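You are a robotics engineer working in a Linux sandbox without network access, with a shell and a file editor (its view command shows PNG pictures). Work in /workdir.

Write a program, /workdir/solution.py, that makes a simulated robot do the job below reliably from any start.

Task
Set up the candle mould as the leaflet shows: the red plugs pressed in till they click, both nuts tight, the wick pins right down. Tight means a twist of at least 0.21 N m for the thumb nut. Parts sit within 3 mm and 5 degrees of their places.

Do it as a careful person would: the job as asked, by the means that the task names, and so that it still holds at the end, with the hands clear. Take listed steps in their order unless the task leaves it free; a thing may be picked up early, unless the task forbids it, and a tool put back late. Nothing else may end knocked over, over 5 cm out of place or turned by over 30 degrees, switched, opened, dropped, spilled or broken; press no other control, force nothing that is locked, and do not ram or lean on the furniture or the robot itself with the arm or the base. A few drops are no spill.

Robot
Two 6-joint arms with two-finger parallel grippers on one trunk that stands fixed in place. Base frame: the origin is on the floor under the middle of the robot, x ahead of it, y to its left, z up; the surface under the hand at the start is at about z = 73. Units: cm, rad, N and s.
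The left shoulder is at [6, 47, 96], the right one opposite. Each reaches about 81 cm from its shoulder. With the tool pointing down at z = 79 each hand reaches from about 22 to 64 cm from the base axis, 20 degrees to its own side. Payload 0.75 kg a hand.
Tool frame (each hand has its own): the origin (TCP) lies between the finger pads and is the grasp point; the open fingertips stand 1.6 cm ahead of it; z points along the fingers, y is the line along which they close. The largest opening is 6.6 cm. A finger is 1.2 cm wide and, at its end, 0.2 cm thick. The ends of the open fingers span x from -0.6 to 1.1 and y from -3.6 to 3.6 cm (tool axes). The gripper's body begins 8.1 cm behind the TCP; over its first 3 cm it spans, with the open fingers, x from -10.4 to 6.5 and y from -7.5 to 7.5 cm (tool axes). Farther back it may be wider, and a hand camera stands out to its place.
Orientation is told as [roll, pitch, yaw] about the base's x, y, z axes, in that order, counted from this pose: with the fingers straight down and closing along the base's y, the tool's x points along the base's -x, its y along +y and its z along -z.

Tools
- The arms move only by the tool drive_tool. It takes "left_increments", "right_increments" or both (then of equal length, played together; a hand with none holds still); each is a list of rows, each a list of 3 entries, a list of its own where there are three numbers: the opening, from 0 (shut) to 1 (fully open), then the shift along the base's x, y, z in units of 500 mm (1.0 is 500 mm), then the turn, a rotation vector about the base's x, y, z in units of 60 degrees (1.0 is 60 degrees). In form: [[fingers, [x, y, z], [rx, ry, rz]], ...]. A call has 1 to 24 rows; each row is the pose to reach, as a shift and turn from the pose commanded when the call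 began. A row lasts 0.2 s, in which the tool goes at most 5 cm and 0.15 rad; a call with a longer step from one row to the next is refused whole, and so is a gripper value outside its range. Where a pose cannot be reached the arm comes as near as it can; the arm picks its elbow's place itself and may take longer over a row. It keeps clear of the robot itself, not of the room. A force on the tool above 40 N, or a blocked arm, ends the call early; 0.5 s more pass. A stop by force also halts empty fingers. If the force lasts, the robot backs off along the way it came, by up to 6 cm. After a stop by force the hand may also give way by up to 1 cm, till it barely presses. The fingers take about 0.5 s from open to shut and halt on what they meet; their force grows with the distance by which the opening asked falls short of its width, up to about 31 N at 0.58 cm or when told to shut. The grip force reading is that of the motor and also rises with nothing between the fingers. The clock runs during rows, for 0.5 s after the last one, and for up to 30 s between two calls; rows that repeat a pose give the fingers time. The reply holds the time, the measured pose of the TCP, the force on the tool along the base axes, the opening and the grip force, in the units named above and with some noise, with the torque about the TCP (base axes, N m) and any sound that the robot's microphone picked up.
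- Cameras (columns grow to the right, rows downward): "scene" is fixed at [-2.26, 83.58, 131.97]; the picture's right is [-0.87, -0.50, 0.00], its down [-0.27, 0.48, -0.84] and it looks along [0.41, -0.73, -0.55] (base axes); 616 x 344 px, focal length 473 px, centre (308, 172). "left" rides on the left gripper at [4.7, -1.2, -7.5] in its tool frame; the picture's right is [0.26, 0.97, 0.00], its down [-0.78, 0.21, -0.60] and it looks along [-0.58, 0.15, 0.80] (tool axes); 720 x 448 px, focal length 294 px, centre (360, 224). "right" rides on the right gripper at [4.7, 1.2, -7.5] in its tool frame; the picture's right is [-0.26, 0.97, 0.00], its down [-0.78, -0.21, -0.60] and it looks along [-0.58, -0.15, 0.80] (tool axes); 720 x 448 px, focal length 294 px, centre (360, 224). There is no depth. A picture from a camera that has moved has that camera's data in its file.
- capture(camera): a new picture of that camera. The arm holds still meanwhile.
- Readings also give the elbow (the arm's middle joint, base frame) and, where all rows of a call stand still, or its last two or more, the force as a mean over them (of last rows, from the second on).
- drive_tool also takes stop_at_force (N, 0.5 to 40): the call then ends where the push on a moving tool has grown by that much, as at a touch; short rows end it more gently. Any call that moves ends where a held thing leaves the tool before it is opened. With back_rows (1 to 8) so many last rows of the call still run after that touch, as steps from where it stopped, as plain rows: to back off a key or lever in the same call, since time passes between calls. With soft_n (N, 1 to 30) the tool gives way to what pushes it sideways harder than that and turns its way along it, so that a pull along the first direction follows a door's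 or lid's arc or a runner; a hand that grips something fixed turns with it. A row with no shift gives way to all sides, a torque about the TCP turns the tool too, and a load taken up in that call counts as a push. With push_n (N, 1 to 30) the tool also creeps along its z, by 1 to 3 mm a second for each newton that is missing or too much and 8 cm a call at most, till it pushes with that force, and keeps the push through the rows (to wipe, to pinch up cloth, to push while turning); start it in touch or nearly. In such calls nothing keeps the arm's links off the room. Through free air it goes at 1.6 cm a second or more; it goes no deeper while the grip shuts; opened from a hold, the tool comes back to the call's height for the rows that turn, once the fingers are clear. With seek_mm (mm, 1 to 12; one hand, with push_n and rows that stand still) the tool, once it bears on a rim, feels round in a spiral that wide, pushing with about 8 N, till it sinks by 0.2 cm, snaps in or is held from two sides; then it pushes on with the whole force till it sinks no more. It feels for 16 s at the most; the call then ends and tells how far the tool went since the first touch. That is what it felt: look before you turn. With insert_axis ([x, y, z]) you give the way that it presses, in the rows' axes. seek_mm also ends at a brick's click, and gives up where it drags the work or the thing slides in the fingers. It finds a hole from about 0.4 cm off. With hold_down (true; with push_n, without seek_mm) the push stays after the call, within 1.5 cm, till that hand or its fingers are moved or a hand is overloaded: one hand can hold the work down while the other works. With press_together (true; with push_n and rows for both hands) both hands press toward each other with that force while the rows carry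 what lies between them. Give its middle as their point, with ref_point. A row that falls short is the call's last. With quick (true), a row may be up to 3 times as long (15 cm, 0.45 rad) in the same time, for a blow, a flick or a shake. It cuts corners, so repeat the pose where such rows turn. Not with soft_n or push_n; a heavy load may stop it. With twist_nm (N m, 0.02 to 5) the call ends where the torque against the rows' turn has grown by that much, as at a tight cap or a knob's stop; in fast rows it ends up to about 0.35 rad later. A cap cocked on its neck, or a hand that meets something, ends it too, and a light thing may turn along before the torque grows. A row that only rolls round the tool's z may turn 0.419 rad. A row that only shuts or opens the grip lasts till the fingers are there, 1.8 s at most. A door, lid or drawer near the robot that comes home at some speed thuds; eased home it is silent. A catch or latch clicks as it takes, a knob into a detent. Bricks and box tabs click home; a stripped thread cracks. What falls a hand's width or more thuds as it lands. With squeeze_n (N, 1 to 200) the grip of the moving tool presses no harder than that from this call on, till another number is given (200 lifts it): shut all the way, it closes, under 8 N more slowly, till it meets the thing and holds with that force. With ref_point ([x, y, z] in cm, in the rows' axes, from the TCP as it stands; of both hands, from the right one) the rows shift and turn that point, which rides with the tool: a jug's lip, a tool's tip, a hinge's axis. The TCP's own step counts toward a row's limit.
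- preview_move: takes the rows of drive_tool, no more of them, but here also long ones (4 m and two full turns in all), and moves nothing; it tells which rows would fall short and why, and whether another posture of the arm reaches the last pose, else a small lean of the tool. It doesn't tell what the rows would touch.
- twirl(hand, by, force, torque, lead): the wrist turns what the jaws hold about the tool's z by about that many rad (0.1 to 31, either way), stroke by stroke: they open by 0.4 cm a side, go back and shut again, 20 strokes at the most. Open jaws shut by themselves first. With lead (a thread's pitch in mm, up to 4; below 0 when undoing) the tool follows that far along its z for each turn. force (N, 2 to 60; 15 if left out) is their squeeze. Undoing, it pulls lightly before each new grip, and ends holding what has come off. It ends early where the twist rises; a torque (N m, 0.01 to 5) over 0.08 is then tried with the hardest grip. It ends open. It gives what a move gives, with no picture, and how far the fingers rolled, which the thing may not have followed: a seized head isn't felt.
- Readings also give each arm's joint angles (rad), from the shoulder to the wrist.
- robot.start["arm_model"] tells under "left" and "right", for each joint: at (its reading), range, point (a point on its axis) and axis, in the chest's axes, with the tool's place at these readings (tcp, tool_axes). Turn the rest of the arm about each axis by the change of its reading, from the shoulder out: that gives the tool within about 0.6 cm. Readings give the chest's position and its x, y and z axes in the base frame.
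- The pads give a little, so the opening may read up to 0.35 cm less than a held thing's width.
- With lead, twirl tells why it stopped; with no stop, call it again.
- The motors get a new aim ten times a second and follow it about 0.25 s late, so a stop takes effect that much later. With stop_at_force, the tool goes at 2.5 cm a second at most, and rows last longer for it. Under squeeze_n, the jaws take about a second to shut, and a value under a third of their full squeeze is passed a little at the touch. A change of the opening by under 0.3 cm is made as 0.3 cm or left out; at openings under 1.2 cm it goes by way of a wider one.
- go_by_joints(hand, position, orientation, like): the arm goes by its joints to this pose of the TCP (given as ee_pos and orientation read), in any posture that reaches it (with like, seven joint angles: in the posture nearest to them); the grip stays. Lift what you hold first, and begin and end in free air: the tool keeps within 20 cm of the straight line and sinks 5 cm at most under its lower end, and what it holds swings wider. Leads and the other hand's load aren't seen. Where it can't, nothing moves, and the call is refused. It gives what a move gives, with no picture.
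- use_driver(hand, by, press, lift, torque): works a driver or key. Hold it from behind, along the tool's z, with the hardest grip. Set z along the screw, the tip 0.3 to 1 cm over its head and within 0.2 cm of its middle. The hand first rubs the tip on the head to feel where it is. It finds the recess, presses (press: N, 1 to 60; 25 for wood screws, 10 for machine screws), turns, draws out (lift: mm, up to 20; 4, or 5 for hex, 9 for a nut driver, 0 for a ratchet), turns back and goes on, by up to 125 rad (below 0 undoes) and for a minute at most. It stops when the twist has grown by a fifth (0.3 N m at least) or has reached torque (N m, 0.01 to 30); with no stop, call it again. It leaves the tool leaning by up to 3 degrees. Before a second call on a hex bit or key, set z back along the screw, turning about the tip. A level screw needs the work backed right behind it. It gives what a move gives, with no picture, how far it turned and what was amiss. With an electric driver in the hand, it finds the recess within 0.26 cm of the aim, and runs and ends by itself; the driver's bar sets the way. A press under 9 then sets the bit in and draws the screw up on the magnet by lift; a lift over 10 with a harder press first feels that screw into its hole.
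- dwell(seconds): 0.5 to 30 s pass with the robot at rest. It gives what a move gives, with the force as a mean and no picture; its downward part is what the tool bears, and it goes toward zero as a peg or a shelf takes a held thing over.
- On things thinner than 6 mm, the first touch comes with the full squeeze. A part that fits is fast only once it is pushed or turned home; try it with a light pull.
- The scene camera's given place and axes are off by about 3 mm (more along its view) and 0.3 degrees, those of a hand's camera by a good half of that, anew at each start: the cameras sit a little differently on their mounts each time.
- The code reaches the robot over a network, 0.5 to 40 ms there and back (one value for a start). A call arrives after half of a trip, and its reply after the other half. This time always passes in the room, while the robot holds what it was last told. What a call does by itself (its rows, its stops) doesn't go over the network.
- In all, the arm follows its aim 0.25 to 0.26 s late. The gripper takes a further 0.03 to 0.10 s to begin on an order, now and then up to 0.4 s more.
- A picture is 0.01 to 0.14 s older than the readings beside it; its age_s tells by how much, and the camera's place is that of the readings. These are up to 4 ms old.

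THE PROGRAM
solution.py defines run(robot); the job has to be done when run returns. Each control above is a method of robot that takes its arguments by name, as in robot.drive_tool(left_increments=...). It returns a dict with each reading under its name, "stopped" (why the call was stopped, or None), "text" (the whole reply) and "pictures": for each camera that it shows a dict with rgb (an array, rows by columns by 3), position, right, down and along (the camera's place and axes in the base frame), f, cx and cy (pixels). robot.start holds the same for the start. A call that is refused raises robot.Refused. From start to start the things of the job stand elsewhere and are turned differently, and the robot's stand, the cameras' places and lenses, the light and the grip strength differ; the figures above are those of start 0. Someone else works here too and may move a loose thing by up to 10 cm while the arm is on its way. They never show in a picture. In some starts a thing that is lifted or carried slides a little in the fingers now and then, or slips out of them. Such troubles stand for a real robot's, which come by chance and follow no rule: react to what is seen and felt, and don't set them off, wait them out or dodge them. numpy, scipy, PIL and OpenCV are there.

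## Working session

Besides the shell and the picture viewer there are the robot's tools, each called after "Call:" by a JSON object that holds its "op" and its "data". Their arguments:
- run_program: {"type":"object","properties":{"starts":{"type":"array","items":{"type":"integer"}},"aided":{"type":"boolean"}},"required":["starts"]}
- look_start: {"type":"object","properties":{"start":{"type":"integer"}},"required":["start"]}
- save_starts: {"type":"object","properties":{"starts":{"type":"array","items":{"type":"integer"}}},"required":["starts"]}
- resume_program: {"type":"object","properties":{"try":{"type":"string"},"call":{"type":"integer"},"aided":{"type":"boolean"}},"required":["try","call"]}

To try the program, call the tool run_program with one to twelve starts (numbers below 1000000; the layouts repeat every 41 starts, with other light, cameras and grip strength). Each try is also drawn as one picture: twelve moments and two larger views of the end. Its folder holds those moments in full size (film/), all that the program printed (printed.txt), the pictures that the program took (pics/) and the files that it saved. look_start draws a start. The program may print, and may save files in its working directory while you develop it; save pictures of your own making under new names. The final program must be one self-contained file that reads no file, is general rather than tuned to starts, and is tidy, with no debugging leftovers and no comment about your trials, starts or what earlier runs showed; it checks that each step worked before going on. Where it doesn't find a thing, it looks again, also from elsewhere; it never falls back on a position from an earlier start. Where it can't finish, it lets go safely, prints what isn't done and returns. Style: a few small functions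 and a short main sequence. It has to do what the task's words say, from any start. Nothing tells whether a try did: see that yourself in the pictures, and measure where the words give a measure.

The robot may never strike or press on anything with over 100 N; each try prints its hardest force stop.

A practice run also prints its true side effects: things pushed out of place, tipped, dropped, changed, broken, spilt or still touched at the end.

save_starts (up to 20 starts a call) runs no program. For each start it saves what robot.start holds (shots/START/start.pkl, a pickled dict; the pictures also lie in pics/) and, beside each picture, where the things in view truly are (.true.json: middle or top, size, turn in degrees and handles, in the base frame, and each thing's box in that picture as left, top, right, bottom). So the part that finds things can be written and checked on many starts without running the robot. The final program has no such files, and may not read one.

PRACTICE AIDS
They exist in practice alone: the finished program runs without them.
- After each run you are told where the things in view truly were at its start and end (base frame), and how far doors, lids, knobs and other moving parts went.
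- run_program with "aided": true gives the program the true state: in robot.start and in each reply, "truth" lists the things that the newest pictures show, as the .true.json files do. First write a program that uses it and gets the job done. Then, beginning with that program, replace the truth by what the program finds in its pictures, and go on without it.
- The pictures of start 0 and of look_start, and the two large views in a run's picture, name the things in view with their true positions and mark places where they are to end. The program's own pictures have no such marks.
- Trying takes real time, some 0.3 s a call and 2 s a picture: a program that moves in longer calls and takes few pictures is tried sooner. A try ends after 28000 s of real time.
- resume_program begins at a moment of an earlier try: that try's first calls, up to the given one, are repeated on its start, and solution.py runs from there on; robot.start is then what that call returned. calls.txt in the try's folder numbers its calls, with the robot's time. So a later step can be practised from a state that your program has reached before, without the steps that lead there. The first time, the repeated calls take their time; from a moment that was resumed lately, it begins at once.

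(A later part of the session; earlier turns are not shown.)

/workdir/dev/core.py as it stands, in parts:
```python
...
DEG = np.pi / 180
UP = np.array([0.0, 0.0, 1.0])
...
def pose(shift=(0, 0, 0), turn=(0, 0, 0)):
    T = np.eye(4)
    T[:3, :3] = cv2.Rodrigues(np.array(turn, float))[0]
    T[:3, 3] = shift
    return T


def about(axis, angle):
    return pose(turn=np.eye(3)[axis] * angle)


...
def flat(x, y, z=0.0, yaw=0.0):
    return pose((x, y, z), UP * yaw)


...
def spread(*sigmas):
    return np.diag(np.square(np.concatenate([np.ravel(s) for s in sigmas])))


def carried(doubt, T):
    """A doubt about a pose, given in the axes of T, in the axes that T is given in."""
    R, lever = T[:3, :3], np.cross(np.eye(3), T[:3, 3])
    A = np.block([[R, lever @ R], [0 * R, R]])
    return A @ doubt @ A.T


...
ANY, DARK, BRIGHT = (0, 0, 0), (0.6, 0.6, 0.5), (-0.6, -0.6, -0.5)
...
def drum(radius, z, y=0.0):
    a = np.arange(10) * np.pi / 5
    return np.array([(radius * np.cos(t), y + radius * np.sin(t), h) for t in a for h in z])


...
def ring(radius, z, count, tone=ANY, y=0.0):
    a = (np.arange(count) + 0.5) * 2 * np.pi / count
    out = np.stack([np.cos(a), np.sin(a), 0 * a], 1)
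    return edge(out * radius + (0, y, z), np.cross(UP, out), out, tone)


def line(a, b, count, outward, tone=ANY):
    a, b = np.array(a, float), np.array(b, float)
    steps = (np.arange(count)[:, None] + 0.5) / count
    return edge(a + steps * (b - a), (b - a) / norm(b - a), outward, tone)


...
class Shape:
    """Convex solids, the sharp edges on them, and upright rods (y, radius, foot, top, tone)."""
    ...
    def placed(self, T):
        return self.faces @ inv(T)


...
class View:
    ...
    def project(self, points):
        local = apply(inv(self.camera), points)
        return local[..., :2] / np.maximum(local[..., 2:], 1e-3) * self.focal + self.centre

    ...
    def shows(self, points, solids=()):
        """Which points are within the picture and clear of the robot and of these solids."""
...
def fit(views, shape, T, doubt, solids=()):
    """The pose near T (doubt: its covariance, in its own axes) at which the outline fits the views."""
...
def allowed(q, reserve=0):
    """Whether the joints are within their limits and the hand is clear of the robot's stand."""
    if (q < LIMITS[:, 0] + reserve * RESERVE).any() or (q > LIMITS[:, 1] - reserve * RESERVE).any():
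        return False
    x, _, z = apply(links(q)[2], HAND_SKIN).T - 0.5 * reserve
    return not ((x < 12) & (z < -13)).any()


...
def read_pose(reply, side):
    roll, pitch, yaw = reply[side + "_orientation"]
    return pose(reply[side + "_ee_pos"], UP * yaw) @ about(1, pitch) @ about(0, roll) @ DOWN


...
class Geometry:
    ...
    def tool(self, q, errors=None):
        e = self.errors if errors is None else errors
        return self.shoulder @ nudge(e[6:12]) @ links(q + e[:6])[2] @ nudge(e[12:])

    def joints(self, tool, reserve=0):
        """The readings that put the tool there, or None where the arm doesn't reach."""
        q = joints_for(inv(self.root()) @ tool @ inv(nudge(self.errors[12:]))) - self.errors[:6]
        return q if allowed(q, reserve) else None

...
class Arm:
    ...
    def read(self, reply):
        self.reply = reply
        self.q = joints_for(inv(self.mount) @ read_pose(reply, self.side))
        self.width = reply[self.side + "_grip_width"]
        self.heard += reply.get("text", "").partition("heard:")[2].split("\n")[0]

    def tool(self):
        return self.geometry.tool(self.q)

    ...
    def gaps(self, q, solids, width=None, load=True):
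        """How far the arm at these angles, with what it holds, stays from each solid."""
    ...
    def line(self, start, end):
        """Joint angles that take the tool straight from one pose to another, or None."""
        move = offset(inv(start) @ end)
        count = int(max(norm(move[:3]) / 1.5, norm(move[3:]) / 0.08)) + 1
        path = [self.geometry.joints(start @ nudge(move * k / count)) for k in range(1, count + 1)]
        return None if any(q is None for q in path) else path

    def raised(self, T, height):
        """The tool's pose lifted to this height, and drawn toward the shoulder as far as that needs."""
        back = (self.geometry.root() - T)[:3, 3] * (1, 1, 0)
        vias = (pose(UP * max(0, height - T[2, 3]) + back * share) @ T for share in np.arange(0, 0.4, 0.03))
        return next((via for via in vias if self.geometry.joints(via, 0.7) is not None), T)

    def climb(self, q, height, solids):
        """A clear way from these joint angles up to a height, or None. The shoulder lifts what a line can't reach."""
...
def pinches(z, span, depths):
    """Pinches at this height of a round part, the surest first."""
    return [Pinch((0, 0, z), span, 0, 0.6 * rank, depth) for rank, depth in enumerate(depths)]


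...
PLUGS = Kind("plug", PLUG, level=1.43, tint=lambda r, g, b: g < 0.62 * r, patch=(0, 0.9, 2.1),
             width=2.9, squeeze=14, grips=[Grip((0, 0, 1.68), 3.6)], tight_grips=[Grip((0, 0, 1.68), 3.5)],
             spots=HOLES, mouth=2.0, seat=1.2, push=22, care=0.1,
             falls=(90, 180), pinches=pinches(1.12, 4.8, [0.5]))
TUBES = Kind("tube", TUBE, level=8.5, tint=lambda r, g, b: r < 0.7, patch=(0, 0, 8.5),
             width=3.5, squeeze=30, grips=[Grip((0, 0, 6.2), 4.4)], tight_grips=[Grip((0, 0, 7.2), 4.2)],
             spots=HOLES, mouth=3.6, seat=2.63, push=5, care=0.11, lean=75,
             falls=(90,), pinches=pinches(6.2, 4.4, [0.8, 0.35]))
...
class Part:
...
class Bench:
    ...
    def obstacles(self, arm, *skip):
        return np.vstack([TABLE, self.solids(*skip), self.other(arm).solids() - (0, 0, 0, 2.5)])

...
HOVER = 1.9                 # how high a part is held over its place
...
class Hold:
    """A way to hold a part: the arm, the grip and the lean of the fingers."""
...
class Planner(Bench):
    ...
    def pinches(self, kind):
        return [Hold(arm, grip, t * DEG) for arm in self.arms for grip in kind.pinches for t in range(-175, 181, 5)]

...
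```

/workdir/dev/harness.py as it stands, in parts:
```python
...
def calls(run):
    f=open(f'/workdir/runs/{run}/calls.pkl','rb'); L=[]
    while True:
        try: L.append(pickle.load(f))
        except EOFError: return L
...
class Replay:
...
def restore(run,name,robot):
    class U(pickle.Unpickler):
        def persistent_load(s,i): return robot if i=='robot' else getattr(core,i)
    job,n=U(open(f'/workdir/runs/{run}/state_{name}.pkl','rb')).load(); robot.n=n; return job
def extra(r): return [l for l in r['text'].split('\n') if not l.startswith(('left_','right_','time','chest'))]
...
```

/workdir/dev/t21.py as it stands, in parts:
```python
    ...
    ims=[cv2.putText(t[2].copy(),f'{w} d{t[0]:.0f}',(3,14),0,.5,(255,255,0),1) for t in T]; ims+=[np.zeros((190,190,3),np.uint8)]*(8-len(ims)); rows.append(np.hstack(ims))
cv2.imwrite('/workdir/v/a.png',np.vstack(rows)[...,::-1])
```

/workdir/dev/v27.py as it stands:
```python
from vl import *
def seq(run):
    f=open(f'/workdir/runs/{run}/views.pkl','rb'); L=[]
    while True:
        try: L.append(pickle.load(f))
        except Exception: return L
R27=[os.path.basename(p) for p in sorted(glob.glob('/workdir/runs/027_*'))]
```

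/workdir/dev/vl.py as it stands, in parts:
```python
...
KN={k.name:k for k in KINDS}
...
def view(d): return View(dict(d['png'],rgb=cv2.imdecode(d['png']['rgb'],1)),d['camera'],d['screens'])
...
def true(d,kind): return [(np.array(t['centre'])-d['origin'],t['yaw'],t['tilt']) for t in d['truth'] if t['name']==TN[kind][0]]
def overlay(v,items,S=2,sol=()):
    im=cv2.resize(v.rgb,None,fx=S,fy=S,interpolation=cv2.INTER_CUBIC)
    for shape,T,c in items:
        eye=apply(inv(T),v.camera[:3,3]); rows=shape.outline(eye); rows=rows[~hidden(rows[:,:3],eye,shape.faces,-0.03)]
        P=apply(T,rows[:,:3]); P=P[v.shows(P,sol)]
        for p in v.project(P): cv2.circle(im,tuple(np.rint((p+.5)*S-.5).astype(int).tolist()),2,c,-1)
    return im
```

```bash
cd /workdir/runs; sed -n '28,36p;112,160p' 027_start6/log.txt | cut -c1-260; sed -n '108,136p' 027_start9/log.txt | cut -c1-220; sed -n '132,141p' 027_start16/log.txt | cut -c1-260; grep -h -A9 "RIGHT tube" 027_start{1,14,16,19,2,26,7}/log.txt | cut -c1-200
```

```text
  found plug [-18.64  26.98   2.31] [-0.  0. -1.] 0.95 91
  pick plug [-19.6  16.3   0. ] right tilt 0 0 hd 69 to [0.  2.5 1.2] hd 45 cost 0.4 t 140.9 call 75
    located [0.06 0.01 0.02] 0.83 68 others []
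       settle [0.6]
    width 2.56 12.4 off [-0.01 -0.   -0.06]
DROP plug row 4
    STOP ["right joints allow a turn about the tool's z of: [2.967, -2.967]"]
  trouble dropped on purpose [-13.42  13.98  19.91]
RECOVER out of the right arm's reach
RIGHT tube -0.0 -> 1.0 65 0.8
  pick tube [-11.  -34.    1.8] right tilt 65 0 hd -164 to [-16.6  15.5   0. ] hd 90 cost 1.1 t 561.1 call 302
    located [0.02 0.07 0.12] 0.68 50 others []
       settle [0.9]
    width 3.3 32.4 off [ 0.11  0.   -0.84]
Trying again, since the right arm has no clear way.
    in hand [ 0.8 -0.5  0. ] [0.  0.1 0.4] [0.85, 0.85] 28 base [(0.0, 0)] [ 0.  0. -0.] 
         true-est [-0.8 -0.1  0.3] -74.0 90
       settle [1.1]
  found tube [ -2.88 -32.16   1.77] [-0.96 -0.29 -0.  ] 0.79 288
RIGHT plug -1.0 -> 0.0 -130 0.5
  pick plug [-21.7  12.8   2.4] right tilt -130 0 hd -74 to [-16.6  14.4   2. ] hd -153 cost 4.2 t 681.6 call 324
    located [ 0.05 -0.03  0.01] 0.5 32 others [('nut', 25, 0.46, 65)]
       settle [0.4]
    width 3.49 11.5 off [ 0.15  0.01 -0.6 ]
Trying again, since the right arm has no clear way.
    in hand [-1.9 -0.2 -2.9] [-0.9  9.6  0. ] [0.49, 0.74] 36 base [(0.0, 0)] [ 0.  0. -0.] 
         true-est [-0.5  2.2 -1.4] 99.0 171
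       settle [4.8, 4.0, 3.6, 4.0, 4.0, 4.0, 3.2, 4.4, 4.2]
  found plug [-21.64  12.93   2.37] [-0. -0. -1.] 0.92 152
RIGHT plug -1.0 -> 0.0 -130 0.5
  pick plug [-10.3  18.2   2.3] left tilt -130 0 hd 116 to [-15.1  14.6   2. ] hd 177 cost 2.8 t 759.1 call 354
    located [-0.01 -0.01  0.05] 0.92 42 others [('tube', 33, 0.4, 52)]
       settle [0.4]
    width 3.49 10.2 off [-0.05 -0.04 -0.6 ]
Trying again, since the left arm has no clear way.
    in hand [ -3.3  -0.3 -19.5] [-1.1 -0.5  0. ] [0.52, 0.72] 40 base [(0.58, 111)] [ 0. -0. -0.] SLID
         true-est [ -1.4   2.9 -17.7] 164.0 0
    STOP ["left joints allow a turn about the tool's z of: [0.0, -5.934]", 'stops so far: 1, the hardest at 40 N', 'stopped in row 11 (left hand): the force on the tool passed its limit at 40 N (the readings are from after the stop); the commanded pose is now 
Traceback (most recent call last):
  File "/workdir/dev/core.py", line 1552, in move
    self.put(arm, carry.end)
    ~~~~~~~~^^^^^^^^^^^^^^^^
  File "/workdir/dev/core.py", line 1476, in put
    self.set_down(arm, T)
    ~~~~~~~~~~~~~^^^^^^^^
  File "/workdir/dev/core.py", line 1465, in set_down
    self.bring(arm, pose(UP * HOVER) @ T)
    ~~~~~~~~~~^^^^^^^^^^^^^^^^^^^^^^^^^^^
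  File "/workdir/dev/core.py", line 1363, in bring
    self.travel(arm, arm.geometry.joints(T @ inv(arm.grip)))
    ~~~~~~~~~~~^^^^^^^^^^^^^^^^^^^^^^^^^^^^^^^^^^^^^^^^^^^^^
  File "/workdir/dev/core.py", line 890, in travel
    raise Trouble(f"the {arm.side} arm has no clear way")
core.Trouble: the left arm has no clear way

During handling of the above exception, another exception occurred:

Traceback (most recent call last):
RIGHT plug -1.0 -> 0.0 135 0.5
  pick plug [-18.   20.1   2.3] left tilt 135 0 hd -180 to [-12.9  18.8   2. ] hd -46 cost 1.3 t 545.4 call 274
    located [-0.07 -0.09  0.08] 0.92 49 others []
       settle [1.1]
    width 3.45 14.0 off [ 0.04  0.05 -0.67]
    in hand [ 1.7  0.1 -0. ] [-0.   0.2 -0. ] [0.42, 0.54] 34 base [(0.98, 19)] [ 0.  0. -0.] 
         true-est [-0.5  0.2  4.9] -61.0 86
       settle [14.8, 11.1, 5.3, 3.6, 5.1, 6.3, 6.3, 7.8, 9.2]
Trying again, since the left arm has no clear way.
Traceback (most recent call last):
  File "/workdir/dev/core.py", line 1555, in move
    self.find_anew(part)
    ~~~~~~~~~~~~~~^^^^^^
  File "/workdir/dev/core.py", line 1524, in find_anew
    self.search(part.pose[:3, 3])
    ~~~~~~~~~~~^^^^^^^^^^^^^^^^^^
  File "solution.py", line 21, in search
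    outward=bearing(arm.geometry.root(),near); j.park(j.other(arm))
                                               ~~~~~~^^^^^^^^^^^^^^
  File "/workdir/dev/core.py", line 896, in park
    self.travel(arm, arm.rest)
    ~~~~~~~~~~~^^^^^^^^^^^^^^^
  File "/workdir/dev/core.py", line 890, in travel
    raise Trouble(f"the {arm.side} arm has no clear way")
core.Trouble: the left arm has no clear way

During handling of the above exception, another exception occurred:

Traceback (most recent call last):
RIGHT plug -1.0 -> 0.0 -130 0.5
  pick plug [-18.1   4.6   2.4] right tilt -130 0 hd -102 to [-14.9 -29.5   2. ] hd -153 cost 1.4 t 781.8 call 364
    located [0.06 0.05 0.02] 0.5 35 others []
       settle [1.0]
    width 3.52 9.3 off [ 0.15  0.21 -0.57]
    in hand [ 3.7 -0.3 -2.2] [-0.4 -5.1 -0.1] [0.61, 0.75] 25 base [(0.0, 0)] [0. 0. 0.] SLID
         true-est [-0.7  2.  -0.3] -3.0 94
    STOP ["right joints allow a turn about the tool's z of: [2.618, -3.316]", 'stops so far: 1, the hardest at 40 N', 'stopped in row 9 (right hand): the force on the tool passed its limit at 40 N (the readings are from after the stop); the commanded pose is n
Trying again, since stopped in row 9 (right hand): the force on the tool passed its limit at 40 N (the readings are from after the stop); the commanded pose is now the measured one.
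  found plug [-14.85 -26.26   2.36] [-0. -0. -1.] 0.92 158
RIGHT tube -0.0 -> 1.0 70 0.8
  pick tube [-12.5 -23.5   1.8] right tilt 70 0 hd 55 to [-10.8  10.4   0. ] hd 67 cost 2.8 t 599.6 call 309
    located [-0.   -0.05 -0.05] 0.71 45 others []
       settle [1.9, 2.4, 1.3]
    width 3.35 32.7 off [ 0.02 -0.03 -0.79]
    in hand [-0.1 -0.1  0.8] [0.1 0.3 0.2] [0.91, 0.99] 26 base [(0.95, 42)] [-0.1 -0.2  0.1] 
         true-est [0.4 0.  0.1] -48.0 180
       settle [1.7]
  found tube [-10.49  10.41   0.05] [-0. -0.  1.] 0.84 291
RIGHT plug -1.0 -> 0.0 -125 0.5
--
RIGHT tube 0.0 -> 1.0 75 0.8
  pick tube [ 22.4 -41.7   1.7] right tilt 75 0 hd -15 to [-15.1  21.2   0. ] hd 78 cost 2.0 t 699.9 call 335
    located [0.04 0.14 0.07] 0.89 37 others []
       settle [2.3, 0.7]
    width 3.29 30.4 off [ 0.03  0.   -0.84]
    in hand [ 1.1 -1.4  0.1] [-0.9 -0.8  0.3] [0.84, 0.88] 26 base [(0.0, 0)] [0. 0. 0.] 
         true-est [-1.1 -0.6 -1.3] -27.0 3
       settle [18.4, 22.3, 19.7, 16.5, 15.2, 13.3, 11.0, 9.8, 8.6]
  found tube [ -9.97 -35.66   0.  ] [-0.  0.  1.] 0.75 90
RIGHT plug -1.0 -> 0.0 -135 0.5
--
RIGHT tube -0.0 -> 1.0 65 0.8
  pick tube [-22.5 -37.9   1.8] right tilt 65 0 hd -172 to [-14.9  19.7   0. ] hd 72 cost 1.0 t 495.1 call 308
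    located [-0.01  0.02  0.03] 0.78 53 others []
       settle [0.9]
    width 3.33 32.2 off [ 0.06  0.1  -0.85]
    in hand [-0.3  0.4  0.3] [ 0.9 -0.4  0.4] [0.93, 1.0] 28 base [(0.0, 0)] [-0.  0.  0.] 
         true-est [ 0.8 -0.1 -0.6] -111.0 179
       settle [1.5]
  found tube [-14.79  19.75   0.04] [-0. -0.  1.] 0.84 290
RIGHT plug -1.0 -> 0.0 -135 0.5
--
RIGHT tube -0.0 -> 1.0 50 0.8
  pick tube [-10.9 -29.7   1.8] right tilt 50 0 hd 147 to [-12.  -18.5   0. ] hd 43 cost 1.2 t 810.5 call 394
    located [-0.   -0.01 -0.02] 0.73 83 others []
       settle [0.2]
    width 3.29 27.9 off [ 0.04 -0.03 -0.87]
    in hand [ 1.1 -0.4  0. ] [-0.3 -0.3  0.1] [0.9, 0.93] 41 base [(0.35, 80)] [ 0.  0. -0.] 
         true-est [-0.  -0.2 -1.3] -1.0 180
       settle [0.6]
  found tube [-11.86 -18.36   0.02] [-0. -0.  1.] 0.9 290
RIGHT plug -1.0 -> 0.0 -125 0.5
--
RIGHT tube -0.0 -> 1.0 75 0.8
  pick tube [-10.4 -36.9   1.7] right tilt 75 0 hd 177 to [-7.1 22.6  0. ] hd 76 cost 1.8 t 468.5 call 305
    located [-0.01 -0.01 -0.01] 0.92 37 others []
       settle [0.9]
    width 3.26 33.2 off [ 0.05 -0.05 -0.8 ]
    in hand [ 0.2 -0.5  0.7] [-0.2 -0.1  0.3] [0.91, 0.91] 25 base [(0.0, 0)] [0. 0. 0.] 
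         true-est [ 0.3 -0.4 -0.5] 31.0 180
       settle [1.8]
  found tube [-6.74 22.83  0.02] [-0. -0.  1.] 0.8 288
RIGHT plug 0.0 -> 0.0 135 0.5
--
RIGHT tube 0.0 -> 1.0 65 0.8
  pick tube [ 21.  -36.3   1.8] right tilt 65 0 hd -89 to [-13.4   9.7   0. ] hd 95 cost 1.2 t 678.7 call 327
    located [ 0.01 -0.04  0.01] 0.7 57 others []
       settle [1.1]
    width 3.36 32.7 off [-0.04 -0.11 -0.76]
    in hand [ 0.1  1.1 -0.1] [ 0.5 -0.2 -0.4] [0.88, 0.88] 26 base [(1.0, 6)] [ 0.  0. -0.] 
         true-est [ 0.3 -1.  -1.7] 76.0 2
       settle [19.0, 18.8, 5.2, 5.7, 7.6, 12.5, 14.8, 15.6, 15.0]
  found tube [-12.97  12.7    1.74] [ 0.05 -1.    0.  ] 0.88 183
RIGHT tube -0.0 -> 1.0 -45 0.8
  pick tube [-12.6   4.2   1.7] left tilt -45 0 hd 93 to [-17.4  11.7   0. ] hd -61 cost 0.9 t 757.9 call 360
    located [-0.   -0.    0.02] 0.92 96 others [('pan', 12, 0.52, 25), ('nut', 58, 0.53, 78)]
       settle [0.7]
    width 3.27 32.6 off [-0.05  0.02 -0.88]
    in hand [-0.3  0.2 -0.2] [-0.1  0.3  0.2] [0.93, 0.93] 83 base [(0.0, 0)] [0. 0. 0.] 
         true-est [-0.2 -0.8 -1.6] 105.0 0
       settle [0.9]
  found tube [-17.48  11.66   0.01] [-0. -0.  1.] 0.86 290
--
RIGHT tube -0.0 -> 1.0 45 0.8
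  pick tube [ 13.2 -48.4   1.7] right tilt 45 0 hd 69 to [-11.9   7.8   0. ] hd 86 cost 1.1 t 662.2 call 333
    located [ 0.01 -0.    0.13] 0.66 88 others []
       settle [3.7, 1.0]
    width 3.34 33.6 off [ 0.03 -0.12 -0.9 ]
    in hand [ 0.5 -0.1 -1.4] [0.3 0.8 0.3] [0.75, 0.66] 74 base [(0.98, 42)] [-0. -0. -0.] 
         true-est [ 0.2  0.2 -1.1] 171.0 0
       settle [2.6, 1.8]
  found tube [-11.87   7.83   0.05] [ 0. -0.  1.] 0.89 289
RIGHT plug -1.0 -> 0.0 -130 0.5
```

```bash
cd /workdir/dev; cat > lj.py <<'E'
import sys
from harness import *
L=calls(sys.argv[1]); a=int(sys.argv[2]); b=int(sys.argv[3])
for n,(name,k,r) in list(enumerate(L))[a:b]:
    if name=='capture': print(n,name,k); continue
    s='left' if 'left_increments' in k or k.get('hand')=='left' else 'right'
    rows=k.get(s+'_increments')
    print(n,name[:5],s[0],r['time_s'],len(rows) if rows else '',r[s+'_ee_pos'],np.array(r[s+'_joint angles']),r.get(s+'_mean force',r[s+'_contact_force']),r[s+'_grip_width'],[e[:90] for e in extra(r) if 'joints allow' not in e])
E
python lj.py 027_start14 338 356; echo; python lj.py 027_start26 332 348;  echo; python lj.py 027_start9 279 296; echo; python lj.py 027_start16 368 378; echo; python lj.py 027_start6 305 312;  python lj.py 027_start6 328 340
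```

```text
338 drive r 716.5 1 [68.94, -53.83, 80.73] [-0.16  0.96  0.    0.92  0.21  0.94  1.51] [-0.76, 0.11, 1.02] 4.38 []
339 capture {'camera': 'right'}
340 drive r 719.0 9 [70.68, -52.95, 76.1] [-0.14  1.12  0.    0.75  0.2   0.94  1.52] [-3.3, 0.5, 1.2] 4.38 []
341 drive r 721.1 8 [70.78, -52.98, 75.7] [-0.14  1.13  0.    0.75  0.21  0.92  1.52] [-3.1, 0.7, 1.3] 4.38 []
342 drive r 723.5 9 [70.6, -52.89, 75.33] [-0.14  1.14  0.    0.74  0.21  0.93  1.52] [-5.1, 1.3, 0.8] 4.38 []
343 drive r 724.9 1 [70.64, -52.95, 75.34] [-0.14  1.14  0.    0.74  0.2   0.93  1.52] [-3.08, 0.68, 1.8] 3.29 []
344 drive r 726.0 3 [70.26, -52.97, 76.77] [-0.14  1.11  0.    0.75  0.2   0.97  1.53] [1.5, 0.3, -2.5] 3.29 []
345 drive r 732.5 22 [65.34, -22.18, 101.94] [0.22 0.71 0.   0.84 0.68 1.11 0.56] [5.7, 1.3, 0.0] 3.29 []
346 drive r 737.5 22 [37.04, 13.12, 101.34] [ 1.    0.58  0.    1.37  1.79  0.35 -1.79] [1.1, 2.7, -1.5] 3.29 []
347 drive r 740.6 13 [32.15, 16.34, 80.99] [ 1.1   0.98  0.    1.34  2.53  0.49 -2.75] [-1.4, -2.3, 5.2] 3.29 []
348 capture {'camera': 'right'}
349 drive r 741.8 3 [32.23, 16.8, 80.86] [ 1.1   0.99  0.    1.31  2.53  0.48 -2.72] [-2.0, -2.6, 9.3] 3.25 []
350 drive r 744.0 8 [32.01, 17.07, 80.81] [ 1.11  1.    0.    1.3   2.53  0.5  -2.73] [-2.1, -0.3, 12.5] 3.25 []
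351 drive r 746.5 10 [31.06, 17.37, 80.4] [ 1.12  1.01  0.    1.3   2.52  0.49 -2.72] [-4.0, 0.1, 16.6] 3.29 []
352 drive r 749.1 10 [31.35, 17.29, 80.23] [ 1.12  1.01  0.    1.3   2.53  0.49 -2.72] [-3.9, 1.9, 17.7] 3.29 []
353 drive r 751.6 10 [31.25, 16.99, 79.56] [ 1.12  1.02  0.    1.31  2.52  0.48 -2.73] [-5.0, 0.0, 19.2] 3.29 []
354 drive r 754.2 10 [31.29, 16.87, 79.45] [ 1.11  1.02  0.    1.31  2.52  0.49 -2.73] [-6.6, 0.8, 18.9] 3.29 []
355 drive r 756.7 10 [31.41, 16.7, 79.36] [ 1.11  1.02  0.    1.32  2.52  0.48 -2.71] [-4.9, 1.4, 20.7] 3.29 []

332 drive r 697.4 5 [61.73, -38.5, 76.29] [-0.02  1.    0.    1.02  0.54  1.17  1.36] [-3.4, 0.3, 1.5] 4.39 []
333 drive r 699.5 8 [61.77, -38.54, 75.69] [-0.02  1.02  0.    1.02  0.54  1.16  1.34] [-1.8, -0.5, 0.4] 4.39 []
334 drive r 700.9 1 [61.78, -38.52, 75.68] [-0.02  1.02  0.    1.02  0.54  1.16  1.34] [-3.35, -0.08, 0.68] 3.36 []
335 drive r 702.2 4 [61.52, -38.53, 77.1] [-0.02  0.99  0.    1.01  0.53  1.2   1.36] [0.1, 0.3, -2.3] 3.36 []
336 drive r 707.9 22 [55.9, -16.05, 101.65] [0.33 0.66 0.   0.92 0.75 1.36 0.65] [4.9, 1.0, -0.1] 3.36 []
337 drive r 712.8 22 [28.0, 13.88, 95.49] [ 1.07  0.61  0.    1.44  1.57  0.53 -1.78] [0.9, -0.3, -0.2] 3.36 []
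338 drive r 714.7 7 [27.59, 14.39, 84.17] [ 1.08  0.84  0.    1.46  2.02  0.59 -2.29] [-2.0, -2.9, 5.6] 3.31 []
339 capture {'camera': 'right'}
340 drive r 715.9 3 [27.63, 14.92, 83.94] [ 1.08  0.86  0.    1.44  2.03  0.59 -2.3 ] [-1.7, -2.1, 10.4] 3.29 []
341 drive r 718.1 8 [27.61, 15.29, 83.85] [ 1.09  0.87  0.    1.42  2.05  0.6  -2.32] [-1.9, -1.2, 12.5] 3.29 []
342 drive r 720.4 9 [27.58, 15.22, 83.9] [ 1.09  0.87  0.    1.42  2.05  0.59 -2.33] [-3.3, -0.7, 20.5] 3.29 []
343 drive r 722.7 9 [27.58, 14.47, 81.27] [ 1.08  0.9   0.    1.43  2.04  0.58 -2.34] [-0.2, 4.8, 11.5] 3.27 []
344 drive r 725.0 9 [27.78, 13.83, 80.28] [ 1.07  0.91  0.    1.45  2.04  0.58 -2.35] [-1.9, 2.4, 7.8] 3.27 []
345 drive r 727.4 9 [27.95, 13.71, 79.96] [ 1.07  0.91  0.    1.45  2.03  0.57 -2.33] [-0.1, 2.3, 6.3] 3.27 []
346 drive r 729.7 9 [28.21, 13.3, 79.48] [ 1.07  0.91  0.    1.45  2.03  0.57 -2.33] [-0.4, 0.4, 4.0] 3.27 []
347 drive r 732.0 9 [28.33, 13.13, 79.25] [ 1.06  0.92  0.    1.46  2.04  0.57 -2.34] [-1.2, -2.2, 2.6] 3.27 []

279 drive l 584.1 7 [28.95, 29.49, 76.75] [0.38 0.73 0.   1.82 0.4  1.41 0.26] [0.8, 0.1, 1.1] 4.71 []
280 drive l 586.3 8 [28.86, 29.44, 75.99] [0.38 0.75 0.   1.82 0.41 1.4  0.25] [-1.9, -0.1, 1.4] 4.71 []
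281 drive l 587.6 1 [28.87, 29.39, 75.92] [0.38 0.75 0.   1.82 0.41 1.4  0.25] [-1.49, 0.67, 1.7] 3.45 []
282 drive l 589.0 4 [28.67, 29.42, 77.55] [0.38 0.71 0.   1.83 0.41 1.43 0.26] [2.0, -0.5, -1.9] 3.36 []
283 drive l 594.3 22 [32.49, 33.37, 87.91] [ 0.91  0.12  0.    2.27 -0.78  1.1   2.07] [1.0, -1.3, -0.8] 3.36 []
284 drive l 596.5 8 [34.26, 32.22, 78.87] [ 0.95  0.45  0.    2.32 -1.19  0.9   2.67] [0.1, 0.0, 15.3] 3.33 []
285 capture {'camera': 'left'}
286 drive l 598.0 4 [34.53, 32.11, 78.12] [ 0.95  0.48  0.    2.31 -1.21  0.9   2.71] [-1.4, 3.6, 21.5] 3.27 []
287 drive l 600.4 9 [34.99, 32.39, 77.95] [ 0.94  0.5   0.    2.3  -1.24  0.91  2.73] [3.1, 3.1, 25.8] 3.12 []
288 drive l 603.1 11 [34.57, 33.03, 77.18] [ 0.93  0.52  0.    2.31 -1.23  0.9   2.74] [8.0, 6.4, 27.5] 3.03 []
289 drive l 605.9 11 [34.23, 32.72, 76.55] [ 0.94  0.53  0.    2.31 -1.23  0.88  2.75] [9.3, 5.5, 21.4] 3.12 []
290 drive l 609.2 11 [33.57, 32.51, 76.28] [ 0.96  0.53  0.    2.32 -1.21  0.87  2.74] [1.0, 6.4, 24.4] 3.18 []
291 drive l 612.0 11 [33.42, 32.5, 76.22] [ 0.96  0.53  0.    2.32 -1.21  0.86  2.74] [0.1, 4.4, 22.6] 3.18 []
292 drive l 614.7 11 [33.29, 32.47, 76.15] [ 0.97  0.53  0.    2.32 -1.2   0.86  2.73] [0.2, 6.8, 22.2] 3.18 []
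293 drive l 617.5 11 [33.34, 32.51, 76.02] [ 0.96  0.54  0.    2.32 -1.21  0.86  2.73] [1.5, 5.6, 15.8] 3.18 []
294 drive l 620.3 11 [33.22, 32.52, 75.86] [ 0.96  0.54  0.    2.32 -1.2   0.86  2.74] [0.6, 4.6, 12.1] 3.21 []
295 drive l 623.5 11 [33.11, 32.58, 75.79] [ 0.96  0.54  0.    2.32 -1.21  0.85  2.74] [-3.0, 4.5, 13.6] 3.24 []

368 drive r 830.4 10 [31.88, -14.48, 78.74] [ 0.66  0.48  0.    2.35  2.21  0.67 -2.83] [0.1, -1.3, 1.7] 4.83 []
369 capture {'camera': 'right'}
370 drive r 832.7 8 [32.56, -10.69, 76.09] [ 0.74  0.61  0.    2.21  2.3   0.64 -2.85] [-1.1, -2.0, 2.0] 4.83 []
371 drive r 835.1 9 [32.65, -10.59, 75.5] [ 0.74  0.63  0.    2.2   2.31  0.66 -2.87] [-0.9, -0.6, 2.5] 4.83 []
372 drive r 836.6 1 [32.84, -10.59, 75.51] [ 0.73  0.64  0.    2.2   2.32  0.67 -2.89] [-0.61, -0.62, 1.42] 3.52 []
373 drive r 837.9 4 [32.78, -10.71, 77.15] [ 0.73  0.58  0.    2.22  2.28  0.63 -2.83] [0.9, 1.2, -2.8] 3.38 []
374 drive r 843.1 22 [39.8, -30.53, 85.9] [ 0.06  0.26  0.    2.24  1.21  0.88 -0.47] [1.4, 1.3, -2.3] 3.38 []
375 drive r 847.2 15 [36.11, -43.71, 78.05] [-0.33  0.47  0.    2.24  0.92  0.95  0.47] [-0.4, 0.2, 14.3] 3.33 []
376 capture {'camera': 'right'}
377 drive r 849.0 6 [35.54, -43.39, 76.98] [-0.36  0.56  0.    2.21  0.95  1.02  0.39] [-5.2, 2.0, 24.9] 3.15 []

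305 capture {'camera': 'right'}
306 drive r 655.4 6 [40.82, -41.98, 75.97] [ 0.13  0.68  0.    1.7   0.02  1.23 -0.11] [-0.3, 0.2, -0.2] 4.41 []
307 drive r 657.5 8 [40.88, -41.91, 75.32] [ 0.13  0.7   0.    1.7   0.02  1.22 -0.11] [-1.5, -0.5, 0.2] 4.41 []
308 drive r 659.0 1 [40.9, -41.96, 75.3] [ 0.13  0.7   0.    1.7   0.02  1.21 -0.1 ] [-1.22, -0.36, 1.11] 3.3 []
309 drive r 660.3 4 [40.83, -41.98, 77.16] [ 0.13  0.65  0.    1.7   0.02  1.25 -0.1 ] [3.2, -0.7, -2.1] 3.3 []
310 drive r 662.1 4 [40.87, -41.96, 78.96] [ 0.13  0.61  0.    1.7   0.02  1.29 -0.1 ] [2.4, 0.2, -1.9] 3.3 []
311 drive r 663.4 4 [40.76, -41.96, 77.42] [ 0.13  0.64  0.    1.71  0.02  1.25 -0.11] [0.4, 0.5, -0.8] 3.3 []
328 drive r 703.0 8 [25.23, 2.6, 76.35] [ 0.97  0.76  0.    1.81  1.78  0.66 -2.4 ] [-1.6, -1.7, 1.1] 4.79 []
329 drive r 704.5 1 [25.19, 2.74, 76.33] [ 0.98  0.77  0.    1.81  1.78  0.66 -2.4 ] [-1.1, -2.03, 2.26] 3.49 []
330 drive r 705.8 4 [25.17, 2.65, 78.03] [ 0.98  0.72  0.    1.82  1.73  0.65 -2.34] [0.5, 0.8, -2.3] 3.36 []
331 drive r 707.5 4 [25.08, 2.63, 79.76] [ 0.98  0.67  0.    1.83  1.68  0.65 -2.27] [1.5, 1.1, -2.3] 3.36 []
332 drive r 711.8 18 [25.0, 2.51, 78.36] [ 0.98  0.7   0.    1.83  1.72  0.65 -2.33] [-0.9, -0.4, 1.7] 3.36 []
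333 capture {'camera': 'right'}
334 drive r 714.7 11 [25.62, 2.35, 76.93] [ 0.94  0.8   0.    1.85  2.    0.82 -2.65] [0.5, 1.0, 0.5] 3.36 []
335 drive r 716.9 8 [25.96, 2.64, 76.77] [ 0.94  0.81  0.    1.84  2.02  0.83 -2.67] [-0.1, -3.2, 6.6] 3.36 []
336 drive r 719.4 10 [25.86, 2.62, 76.75] [ 0.94  0.81  0.    1.84  2.02  0.83 -2.66] [0.1, -5.2, 9.3] 3.36 []
337 drive r 721.9 10 [25.79, 2.58, 76.78] [ 0.94  0.81  0.    1.84  2.02  0.83 -2.67] [-1.4, -5.7, 11.6] 3.36 []
338 drive r 724.5 10 [25.74, 2.7, 76.76] [ 0.94  0.81  0.    1.84  2.01  0.83 -2.67] [-0.2, -5.0, 12.8] 3.36 []
339 drive r 727.0 10 [25.75, 2.7, 76.76] [ 0.94  0.81  0.    1.84  2.01  0.83 -2.67] [0.1, -6.6, 13.8] 3.36 []
```

```bash
cd /workdir/dev; cat > t22.py <<'E'
from v27 import *
for run,ns in [('027_start14',[347,349,353,355]),('027_start26',[338,340,342,343]),('027_start9',[284,286,288,295]),('027_start16',[375,377]),('027_start6',[334,335,339])]:
    L=calls(run); j=restore(run,'dropped',Replay(run)); S=seq(run)
    for n in ns:
        name,k,r=L[n]; arm=j.arms['right_increments' in k]; arm.read(r); T=arm.tool()
        d=min(S,key=lambda d:abs(d['n']-n)); parts=[(k,P) for k,P,h,held in d['parts'] if not held]
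        F=np.array(r.get(arm.side+'_mean force',r[arm.side+'_contact_force'])); M=np.array(r[arm.side+'_ft_torque'])*100
        # line of action in the tool frame
        Rb=read_pose(r,arm.side)[:3,:3]; p=np.cross(F,M)/(F@F)
        print(run,n,'tcp',T[:3,3].round(1),'z',T[:3,2].round(2),'x',T[:3,0].round(2),'table',arm.gaps(arm.q,TABLE,load=False).round(1),'fix',arm.gaps(arm.q,j.fixtures,load=False).round(1),
          sorted((round(float(arm.gaps(arm.q,KN[k].shape.placed(P),load=False).min()),1),k) for k,P in parts)[:2],'\n     F',(Rb.T@F).round(1),'through',(Rb.T@p).round(1))
E
python t22.py
```

```text
027_start14 347 tcp [-15.3  20.9  10.1] z [ 0.2   0.95 -0.23] x [-0.04 -0.23 -0.97] table [2.8] fix [ 2.3  3.6  5.8  6.2 10.3 21.6] [(1.9, 'plug'), (2.0, 'plug')] 
     F [-4.2  0.7 -4.1] through [-0.1  1.   0.3]
027_start14 349 tcp [-15.2  21.4  10. ] z [ 0.2   0.95 -0.23] x [-0.06 -0.22 -0.97] table [3.4] fix [ 2.   3.7  5.6  5.9 10.3 21.5] [(1.6, 'plug'), (1.6, 'plug')] 
     F [-8.   1.1 -5.7] through [-0.3  0.5  0.5]
027_start14 353 tcp [-16.2  21.6   8.7] z [ 0.19  0.95 -0.24] x [-0.06 -0.24 -0.97] table [3.1] fix [ 1.1  4.2  6.3  5.1 10.7 21.6] [(1.6, 'plug'), (1.6, 'plug')] 
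     F [-18.1   4.1  -7.1] through [0.1 1.5 0.5]
027_start14 355 tcp [-16.1  21.4   8.5] z [ 0.19  0.95 -0.25] x [-0.07 -0.24 -0.97] table [3.1] fix [ 1.1  4.   6.3  5.  10.5 21.4] [(1.6, 'plug'), (1.6, 'plug')] 
     F [-19.9   4.3  -6.4] through [0.3 1.6 0.2]
027_start26 338 tcp [-13.7   9.5  10.1] z [-0.1   0.91 -0.4 ] x [ 0.04 -0.4  -0.92] table [4.5] fix [ 5.9  6.3  6.3  1.6  2.8 17.5] [(3.1, 'pan'), (3.3, 'bar')] 
     F [-4.1  2.4 -4.6] through [ 0.7  0.9 -0.2]
027_start26 340 tcp [-13.7  10.1   9.9] z [-0.1   0.91 -0.39] x [ 0.05 -0.39 -0.92] table [4.2] fix [ 5.4  6.7  6.1  1.7  2.7 17.3] [(2.8, 'pan'), (2.9, 'bar')] 
     F [-8.9  2.1 -5.6] through [ 0.7  1.7 -0.4]
027_start26 342 tcp [-13.7  10.4   9.9] z [-0.1   0.92 -0.38] x [ 0.06 -0.38 -0.92] table [4.] fix [ 5.1  2.7  6.1  1.7  2.8 17.3] [(2.8, 'bar'), (3.1, 'plug')] 
     F [-19.    3.7  -7.6] through [ 0.2  1.  -0. ]
027_start26 343 tcp [-13.7   9.6   7.3] z [-0.1   0.9  -0.42] x [ 0.06 -0.42 -0.91] table [4.1] fix [ 3.8  6.5  6.4  1.5  2.6 16.2] [(2.7, 'pan'), (2.9, 'bar')] 
     F [-12.5   0.1  -0.2] through [ 0.   0.4 -0.4]
027_start9 284 tcp [-11.6  19.    5.7] z [ 0.63  0.34 -0.7 ] x [-0.6  -0.35 -0.72] table [3.6] fix [ 4.2 18.1  6.6  3.  13.5 19.8] [(2.6, 'plug'), (2.7, 'plug')] 
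     F [-11.2  -0.2 -10.4] through [-0.6  0.3  0.7]
027_start9 286 tcp [-11.4  18.9   4.9] z [ 0.63  0.35 -0.69] x [-0.6  -0.35 -0.72] table [3.1] fix [ 4.1 17.6  6.2  2.2 13.1 19.3] [(2.3, 'plug'), (2.8, 'plug')] 
     F [-16.7   3.4 -13.7] through [-0.   1.3  0.4]
027_start9 288 tcp [-11.3  19.9   3.9] z [ 0.62  0.37 -0.69] x [-0.59 -0.36 -0.72] table [2.1] fix [ 4.1 17.3  5.7  1.4 13.2 19.3] [(2.6, 'pan'), (2.7, 'plug')] 
     F [-27.2  -0.6 -11. ] through [-0.3  0.1  0.9]
027_start9 295 tcp [-12.9  19.5   2.4] z [ 0.59  0.36 -0.72] x [-0.63 -0.35 -0.69] table [0.6] fix [ 5.3 17.3  6.1  1.1 12.9 20.6] [(1.4, 'pan'), (2.8, 'plug')] 
     F [-10.    5.6  -9.1] through [0.7 1.6 0.1]
027_start16 375 tcp [-14.4 -29.    4.9] z [ 0.01  0.65 -0.76] x [-0.01  0.76  0.65] table [3.2] fix [11.  14.  33.1  3.   7.5 18.7] [(2.9, 'pan'), (3.7, 'tube')] 
     F [  9.8   0.  -10.5] through [ 0.8 -0.6  0.8]
027_start16 377 tcp [-15.  -28.6   3.8] z [-0.02  0.73 -0.69] x [-0.    0.69  0.73] table [2.4] fix [ 8.9 14.5 33.6  7.2  5.6 18. ] [(2.4, 'tube'), (3.2, 'pan')] 
     F [ 20.   -4.9 -15.1] through [-0.2 -1.3  0.1]
027_start6 334 tcp [-21.5  12.2   2.9] z [-0.23  0.83 -0.51] x [ 0.15 -0.48 -0.86] table [0.7] fix [ 3.7 10.   9.1  0.6  6.8 20.5] [(-0.2, 'pan'), (0.7, 'bar')] 
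     F [-0.8 -0.7  0.5] through [-1.8  0.3 -2.4]
027_start6 335 tcp [-21.2  12.5   2.7] z [-0.22  0.84 -0.5 ] x [ 0.15 -0.47 -0.87] table [0.4] fix [ 3.4  9.8  8.8  0.8  6.6 20.1] [(0.0, 'pan'), (0.5, 'bar')] 
     F [-4.5  0.7 -5.7] through [ 1.   1.7 -0.6]
027_start6 339 tcp [-21.4  12.5   2.7] z [-0.23  0.84 -0.5 ] x [ 0.16 -0.47 -0.87] table [0.4] fix [ 3.4  9.9  8.8  0.7  6.7 20.2] [(-0.1, 'pan'), (0.5, 'bar')] 
     F [ -9.5   1.2 -12. ] through [ 1.1  1.6 -0.7]
```

```bash
cd /workdir/dev; cat > t23.py <<'E'
from v27 import *
import core
def setup(run,n):
    L=calls(run); j=restore(run,'dropped',Replay(run)); S=seq(run)
    d=min(S,key=lambda d:abs(d['n']-n))
    for a in j.arms: a.read(L[n][2]); a.goal=a.q; a.held=None
    j.parts=[Part(KN[k],P) for k,P,h,held in d['parts']]
    return j,d
for run,n,side,kind,tilt,depth,start,end in [('027_start6',309,1,TUBES,65,0,(-11,-34),flat(-16.6,15.5,0,90*DEG)),('027_start6',330,1,PLUGS,-130,0,(-21.7,12.8),flat(-16.6,14.4,2,-153*DEG)),('027_start9',296,0,None,0,0,0,0)]:
    j,d=setup(run,n); arm=j.arms[side]
    if kind:
        part=min((p for p in j.parts if p.kind is kind),key=lambda p:norm(p.pose[:2,3]-start)); hold=Hold(arm,kind.pinches[0],tilt*DEG); arm.held=part; arm.grip=inv(hold.tool())
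        if kind is PLUGS: end=end@about(1,90*DEG)@pose((0,0,-1.12))
        goal=arm.geometry.joints(pose(UP*HOVER)@end@hold.tool())
    else: goal=arm.rest
    sol=j.obstacles(arm); print(run,n,'q',arm.q,'goal',goal,'gap',arm.gaps(arm.q,sol).min(),goal is not None and arm.gaps(goal,sol).min(),allowed(arm.q))
    if goal is None: continue
    for h in np.arange(4 if arm.held else 13,40,4):
        up,down=arm.climb(arm.q,h,sol),arm.climb(goal,h,sol); print('  ',h,up and up[-1],down and down[-1],end=' ')
        if up and down:
            lv=np.linspace(up[-1],down[-1],30); g=np.array([arm.gaps(q,sol) for q in lv]); print(round(g.min(),1),g.min(0).argmin(),len(sol),all(map(allowed,lv)),end='')
        print()
E
python t23.py
```

```text
027_start6 309 q [ 0.13  0.65  1.7   0.02  1.25 -0.1 ] goal [ 0.95  0.7   1.83  2.27  0.72 -2.63] gap 1.6559762954711914 1.7558090209960937 True
   4 [ 0.13  0.65  1.7   0.02  1.25 -0.1 ] [ 0.95  0.7   1.83  2.27  0.72 -2.63] -1.6 14 48 True
   8 [ 0.13  0.57  1.7   0.02  1.35 -0.11] [ 0.95  0.7   1.83  2.27  0.72 -2.63] -1.5 14 48 True
   12 [ 0.13  0.49  1.68  0.02  1.45 -0.11] [ 0.88  0.55  2.    2.21  0.76 -2.62] -0.4 2 48 True
   16 [ 0.13  0.42  1.64  0.02  1.55 -0.12] None 
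   20 [ 0.13  0.36  1.58  0.02  1.67 -0.13] None 
   24 [ 0.13  0.32  1.5   0.02  1.78 -0.13] None 
   28 [ 0.13  0.3   1.41  0.02  1.91 -0.14] None 
   32 [ 0.13  0.29  1.29  0.01  2.04 -0.15] None 
   36 [ 0.14  0.1   1.41  0.01  2.1  -0.15] None 
027_start6 330 q [ 0.98  0.72  1.82  1.73  0.65 -2.34] goal None gap 0.4370330572128296 False True
027_start9 296 q [-0.97  0.55  2.32  1.22  0.86 -2.76] goal [-0.17 -0.41  2.05  0.    1.51  0.03] gap 0.4030208885669708 16.804151762597904 True
   13 [-0.96  0.17  2.33  0.93  1.   -2.32] [-0.17 -0.41  2.05  0.    1.51  0.03] 2.8 4 48 True
   17 [-0.96  0.06  2.3   0.84  1.08 -2.17] [-0.17 -0.41  2.05  0.    1.51  0.03] 4.3 4 48 True
   21 [-0.96 -0.04  2.25  0.78  1.17 -2.03] [-0.17 -0.41  2.05  0.    1.51  0.03] 6.6 4 48 True
   25 [-0.96 -0.12  2.18  0.73  1.26 -1.91] [-0.17 -0.41  2.05  0.    1.51  0.03] 8.5 3 48 True
   29 [-0.96 -0.18  2.1   0.69  1.36 -1.8 ] [-0.17 -0.41  2.05  0.    1.51  0.03] 9.6 3 48 True
   33 [-0.96 -0.21  2.    0.67  1.46 -1.7 ] [-0.17 -0.42  1.99 -0.    1.57  0.03] 12.9 3 48 True
   37 [-0.96 -0.23  1.88  0.66  1.55 -1.6 ] [-0.17 -0.41  1.85 -0.    1.7   0.05] 16.8 3 48 True
```

```bash
cd /workdir/dev; cat >> t23.py <<'E'
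j,d=setup('027_start6',309); arm=j.arms[1]; part=min((p for p in j.parts if p.kind is TUBES),key=lambda p:norm(p.pose[:2,3]-(-11,-34))); hold=Hold(arm,TUBES.pinches[0],65*DEG); arm.held=part; arm.grip=inv(hold.tool())
goal=arm.geometry.joints(pose(UP*HOVER)@flat(-16.6,15.5,0,90*DEG)@hold.tool()); sol=j.obstacles(arm); T=arm.geometry.tool(goal)
print(T[:3,3],arm.raised(T,20)[:3,3]); 
for q in arm.line(T,arm.raised(T,20)) or []: g=arm.gaps(q,sol); print(q,g.min().round(1),g.argmin())
print(len(j.fixtures),[(p.kind.name,p.pose[:3,3].round(1)) for p in j.parts], j.arms[0].q, j.arms[0].rest)
import time; t=time.time(); [arm.gaps(goal,sol) for _ in range(200)]; print((time.time()-t)/200); t=time.time(); [allowed(goal) for _ in range(200)]; print((time.time()-t)/200)
E
python t23.py | tail -18
```

```text
   17 [-0.96  0.06  2.3   0.84  1.08 -2.17] [-0.17 -0.41  2.05  0.    1.51  0.03] 4.3 4 48 True
   21 [-0.96 -0.04  2.25  0.78  1.17 -2.03] [-0.17 -0.41  2.05  0.    1.51  0.03] 6.6 4 48 True
   25 [-0.96 -0.12  2.18  0.73  1.26 -1.91] [-0.17 -0.41  2.05  0.    1.51  0.03] 8.5 3 48 True
   29 [-0.96 -0.18  2.1   0.69  1.36 -1.8 ] [-0.17 -0.41  2.05  0.    1.51  0.03] 9.6 3 48 True
   33 [-0.96 -0.21  2.    0.67  1.46 -1.7 ] [-0.17 -0.42  1.99 -0.    1.57  0.03] 12.9 3 48 True
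   37 [-0.96 -0.23  1.88  0.66  1.55 -1.6 ] [-0.17 -0.41  1.85 -0.    1.7   0.05] 16.8 3 48 True
[-16.6   15.06   8.86] [-16.6   15.06  20.  ]
[ 0.95  0.67  1.84  2.24  0.71 -2.6 ] 1.7 14
[ 0.95  0.63  1.85  2.21  0.69 -2.55] 1.1 10
[ 0.95  0.59  1.85  2.17  0.67 -2.51] 0.2 10
[ 0.95  0.56  1.85  2.13  0.66 -2.46] -0.3 11
[ 0.95  0.53  1.85  2.09  0.64 -2.41] -0.3 11
[ 0.95  0.49  1.85  2.04  0.62 -2.35] -0.4 12
[ 0.95  0.46  1.84  1.99  0.61 -2.29] -0.4 12
[ 0.95  0.43  1.83  1.94  0.6  -2.22] -0.2 12
6 [('plug', array([-4.8, 21.2,  0.1])), ('plug', array([-13.7,  13.5,  16.8])), ('tube', array([  7.1, -10.1,   0. ])), ('tube', array([ -9.9, -27.4,   0. ])), ('tube', array([ 14.7, -30.3,   0. ])), ('pan', array([-20.6,  -2.1,  -0. ])), ('bar', array([-13.9,  -3. ,   0. ])), ('nut', array([ 5.6, 25.6,  0.1])), ('nut', array([-2.7, 29.1,  0. ])), ('tube', array([-10.9, -33.9,   1.8])), ('pin', array([  4.3, -15.5,   0.2])), ('pin', array([12.6,  3.8,  0.2])), ('pin', array([  9. , -11. ,   0.2])), ('plug', array([-21.7,  12.8,   2.4])), ('plug', array([-10.3,  18.2,   2.3]))] [-0.17 -0.41  2.04  0.    1.51  0.02] [-0.17 -0.41  2.05  0.    1.51  0.03]
0.0009772014617919923
0.00011124968528747559
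```

```bash
cd /workdir/dev; cat > t24.py <<'E'
from v27 import *
import core
def shape(rs=1.15,rb=1.45,rt=1.27):
    return Shape([drum(1.2, (0, 0.8)), drum(2, (0.8, 1.43)), drum(1.45, (1.43, 2.35))],
    [ring(2, 1.43, 32), ring(2, 0.8, 32), ring(rt, 2.35, 20), ring(rs,0,20)],[(0,1.2,0.15,0.8,ANY),(0,rb,1.45,2.1,ANY)])
S=shape(); tiles=[]
for r in R27:
    for d in seq(r):
        v=None
        for c,yaw,tilt in true(d,'plug'):
            dist=norm(c-d['camera'][:3,3])
            if dist<16 and c[2]<2.2 and tilt>60 and not d['held']:
                v=v or view(d)
                if not v.shows(c[None]+UP*1)[0]: continue
                fs=[]
                for h in range(0,360 if tilt<178 else 1,15):
                    T=pose(c)@about(2,h*DEG)@about(1,tilt*DEG)@pose((0,0,-1.2)); fs.append(fit([v],S,T,carried(spread([.2]*3,[4*DEG]*2,10*DEG),inv(T)@pose(c))))
                f=max(fs,key=lambda f:f.match*f.count/(f.count+20))
                im=overlay(v,[(S,f.pose,(0,255,255))],3); p=(v.project(c[None])[0]*3).astype(int); h=int(3*3.2*v.focal/dist)
                if min(p)>h and p[0]<720*3-h and p[1]<448*3-h:
                    tiles.append(cv2.putText(cv2.resize(im[p[1]-h:p[1]+h,p[0]-h:p[0]+h],(380,380),interpolation=cv2.INTER_AREA),f'{tilt} {f.match:.2f}',(3,14),0,.5,(255,255,0),1))
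print(len(tiles)); tiles=tiles[:12]; tiles+=[tiles[0]*0]*(12-len(tiles))
cv2.imwrite('/workdir/v/a.png',np.vstack([np.hstack(tiles[i:i+4]) for i in (0,4,8)])[...,::-1])
E
python t24.py
```

```text
23
```

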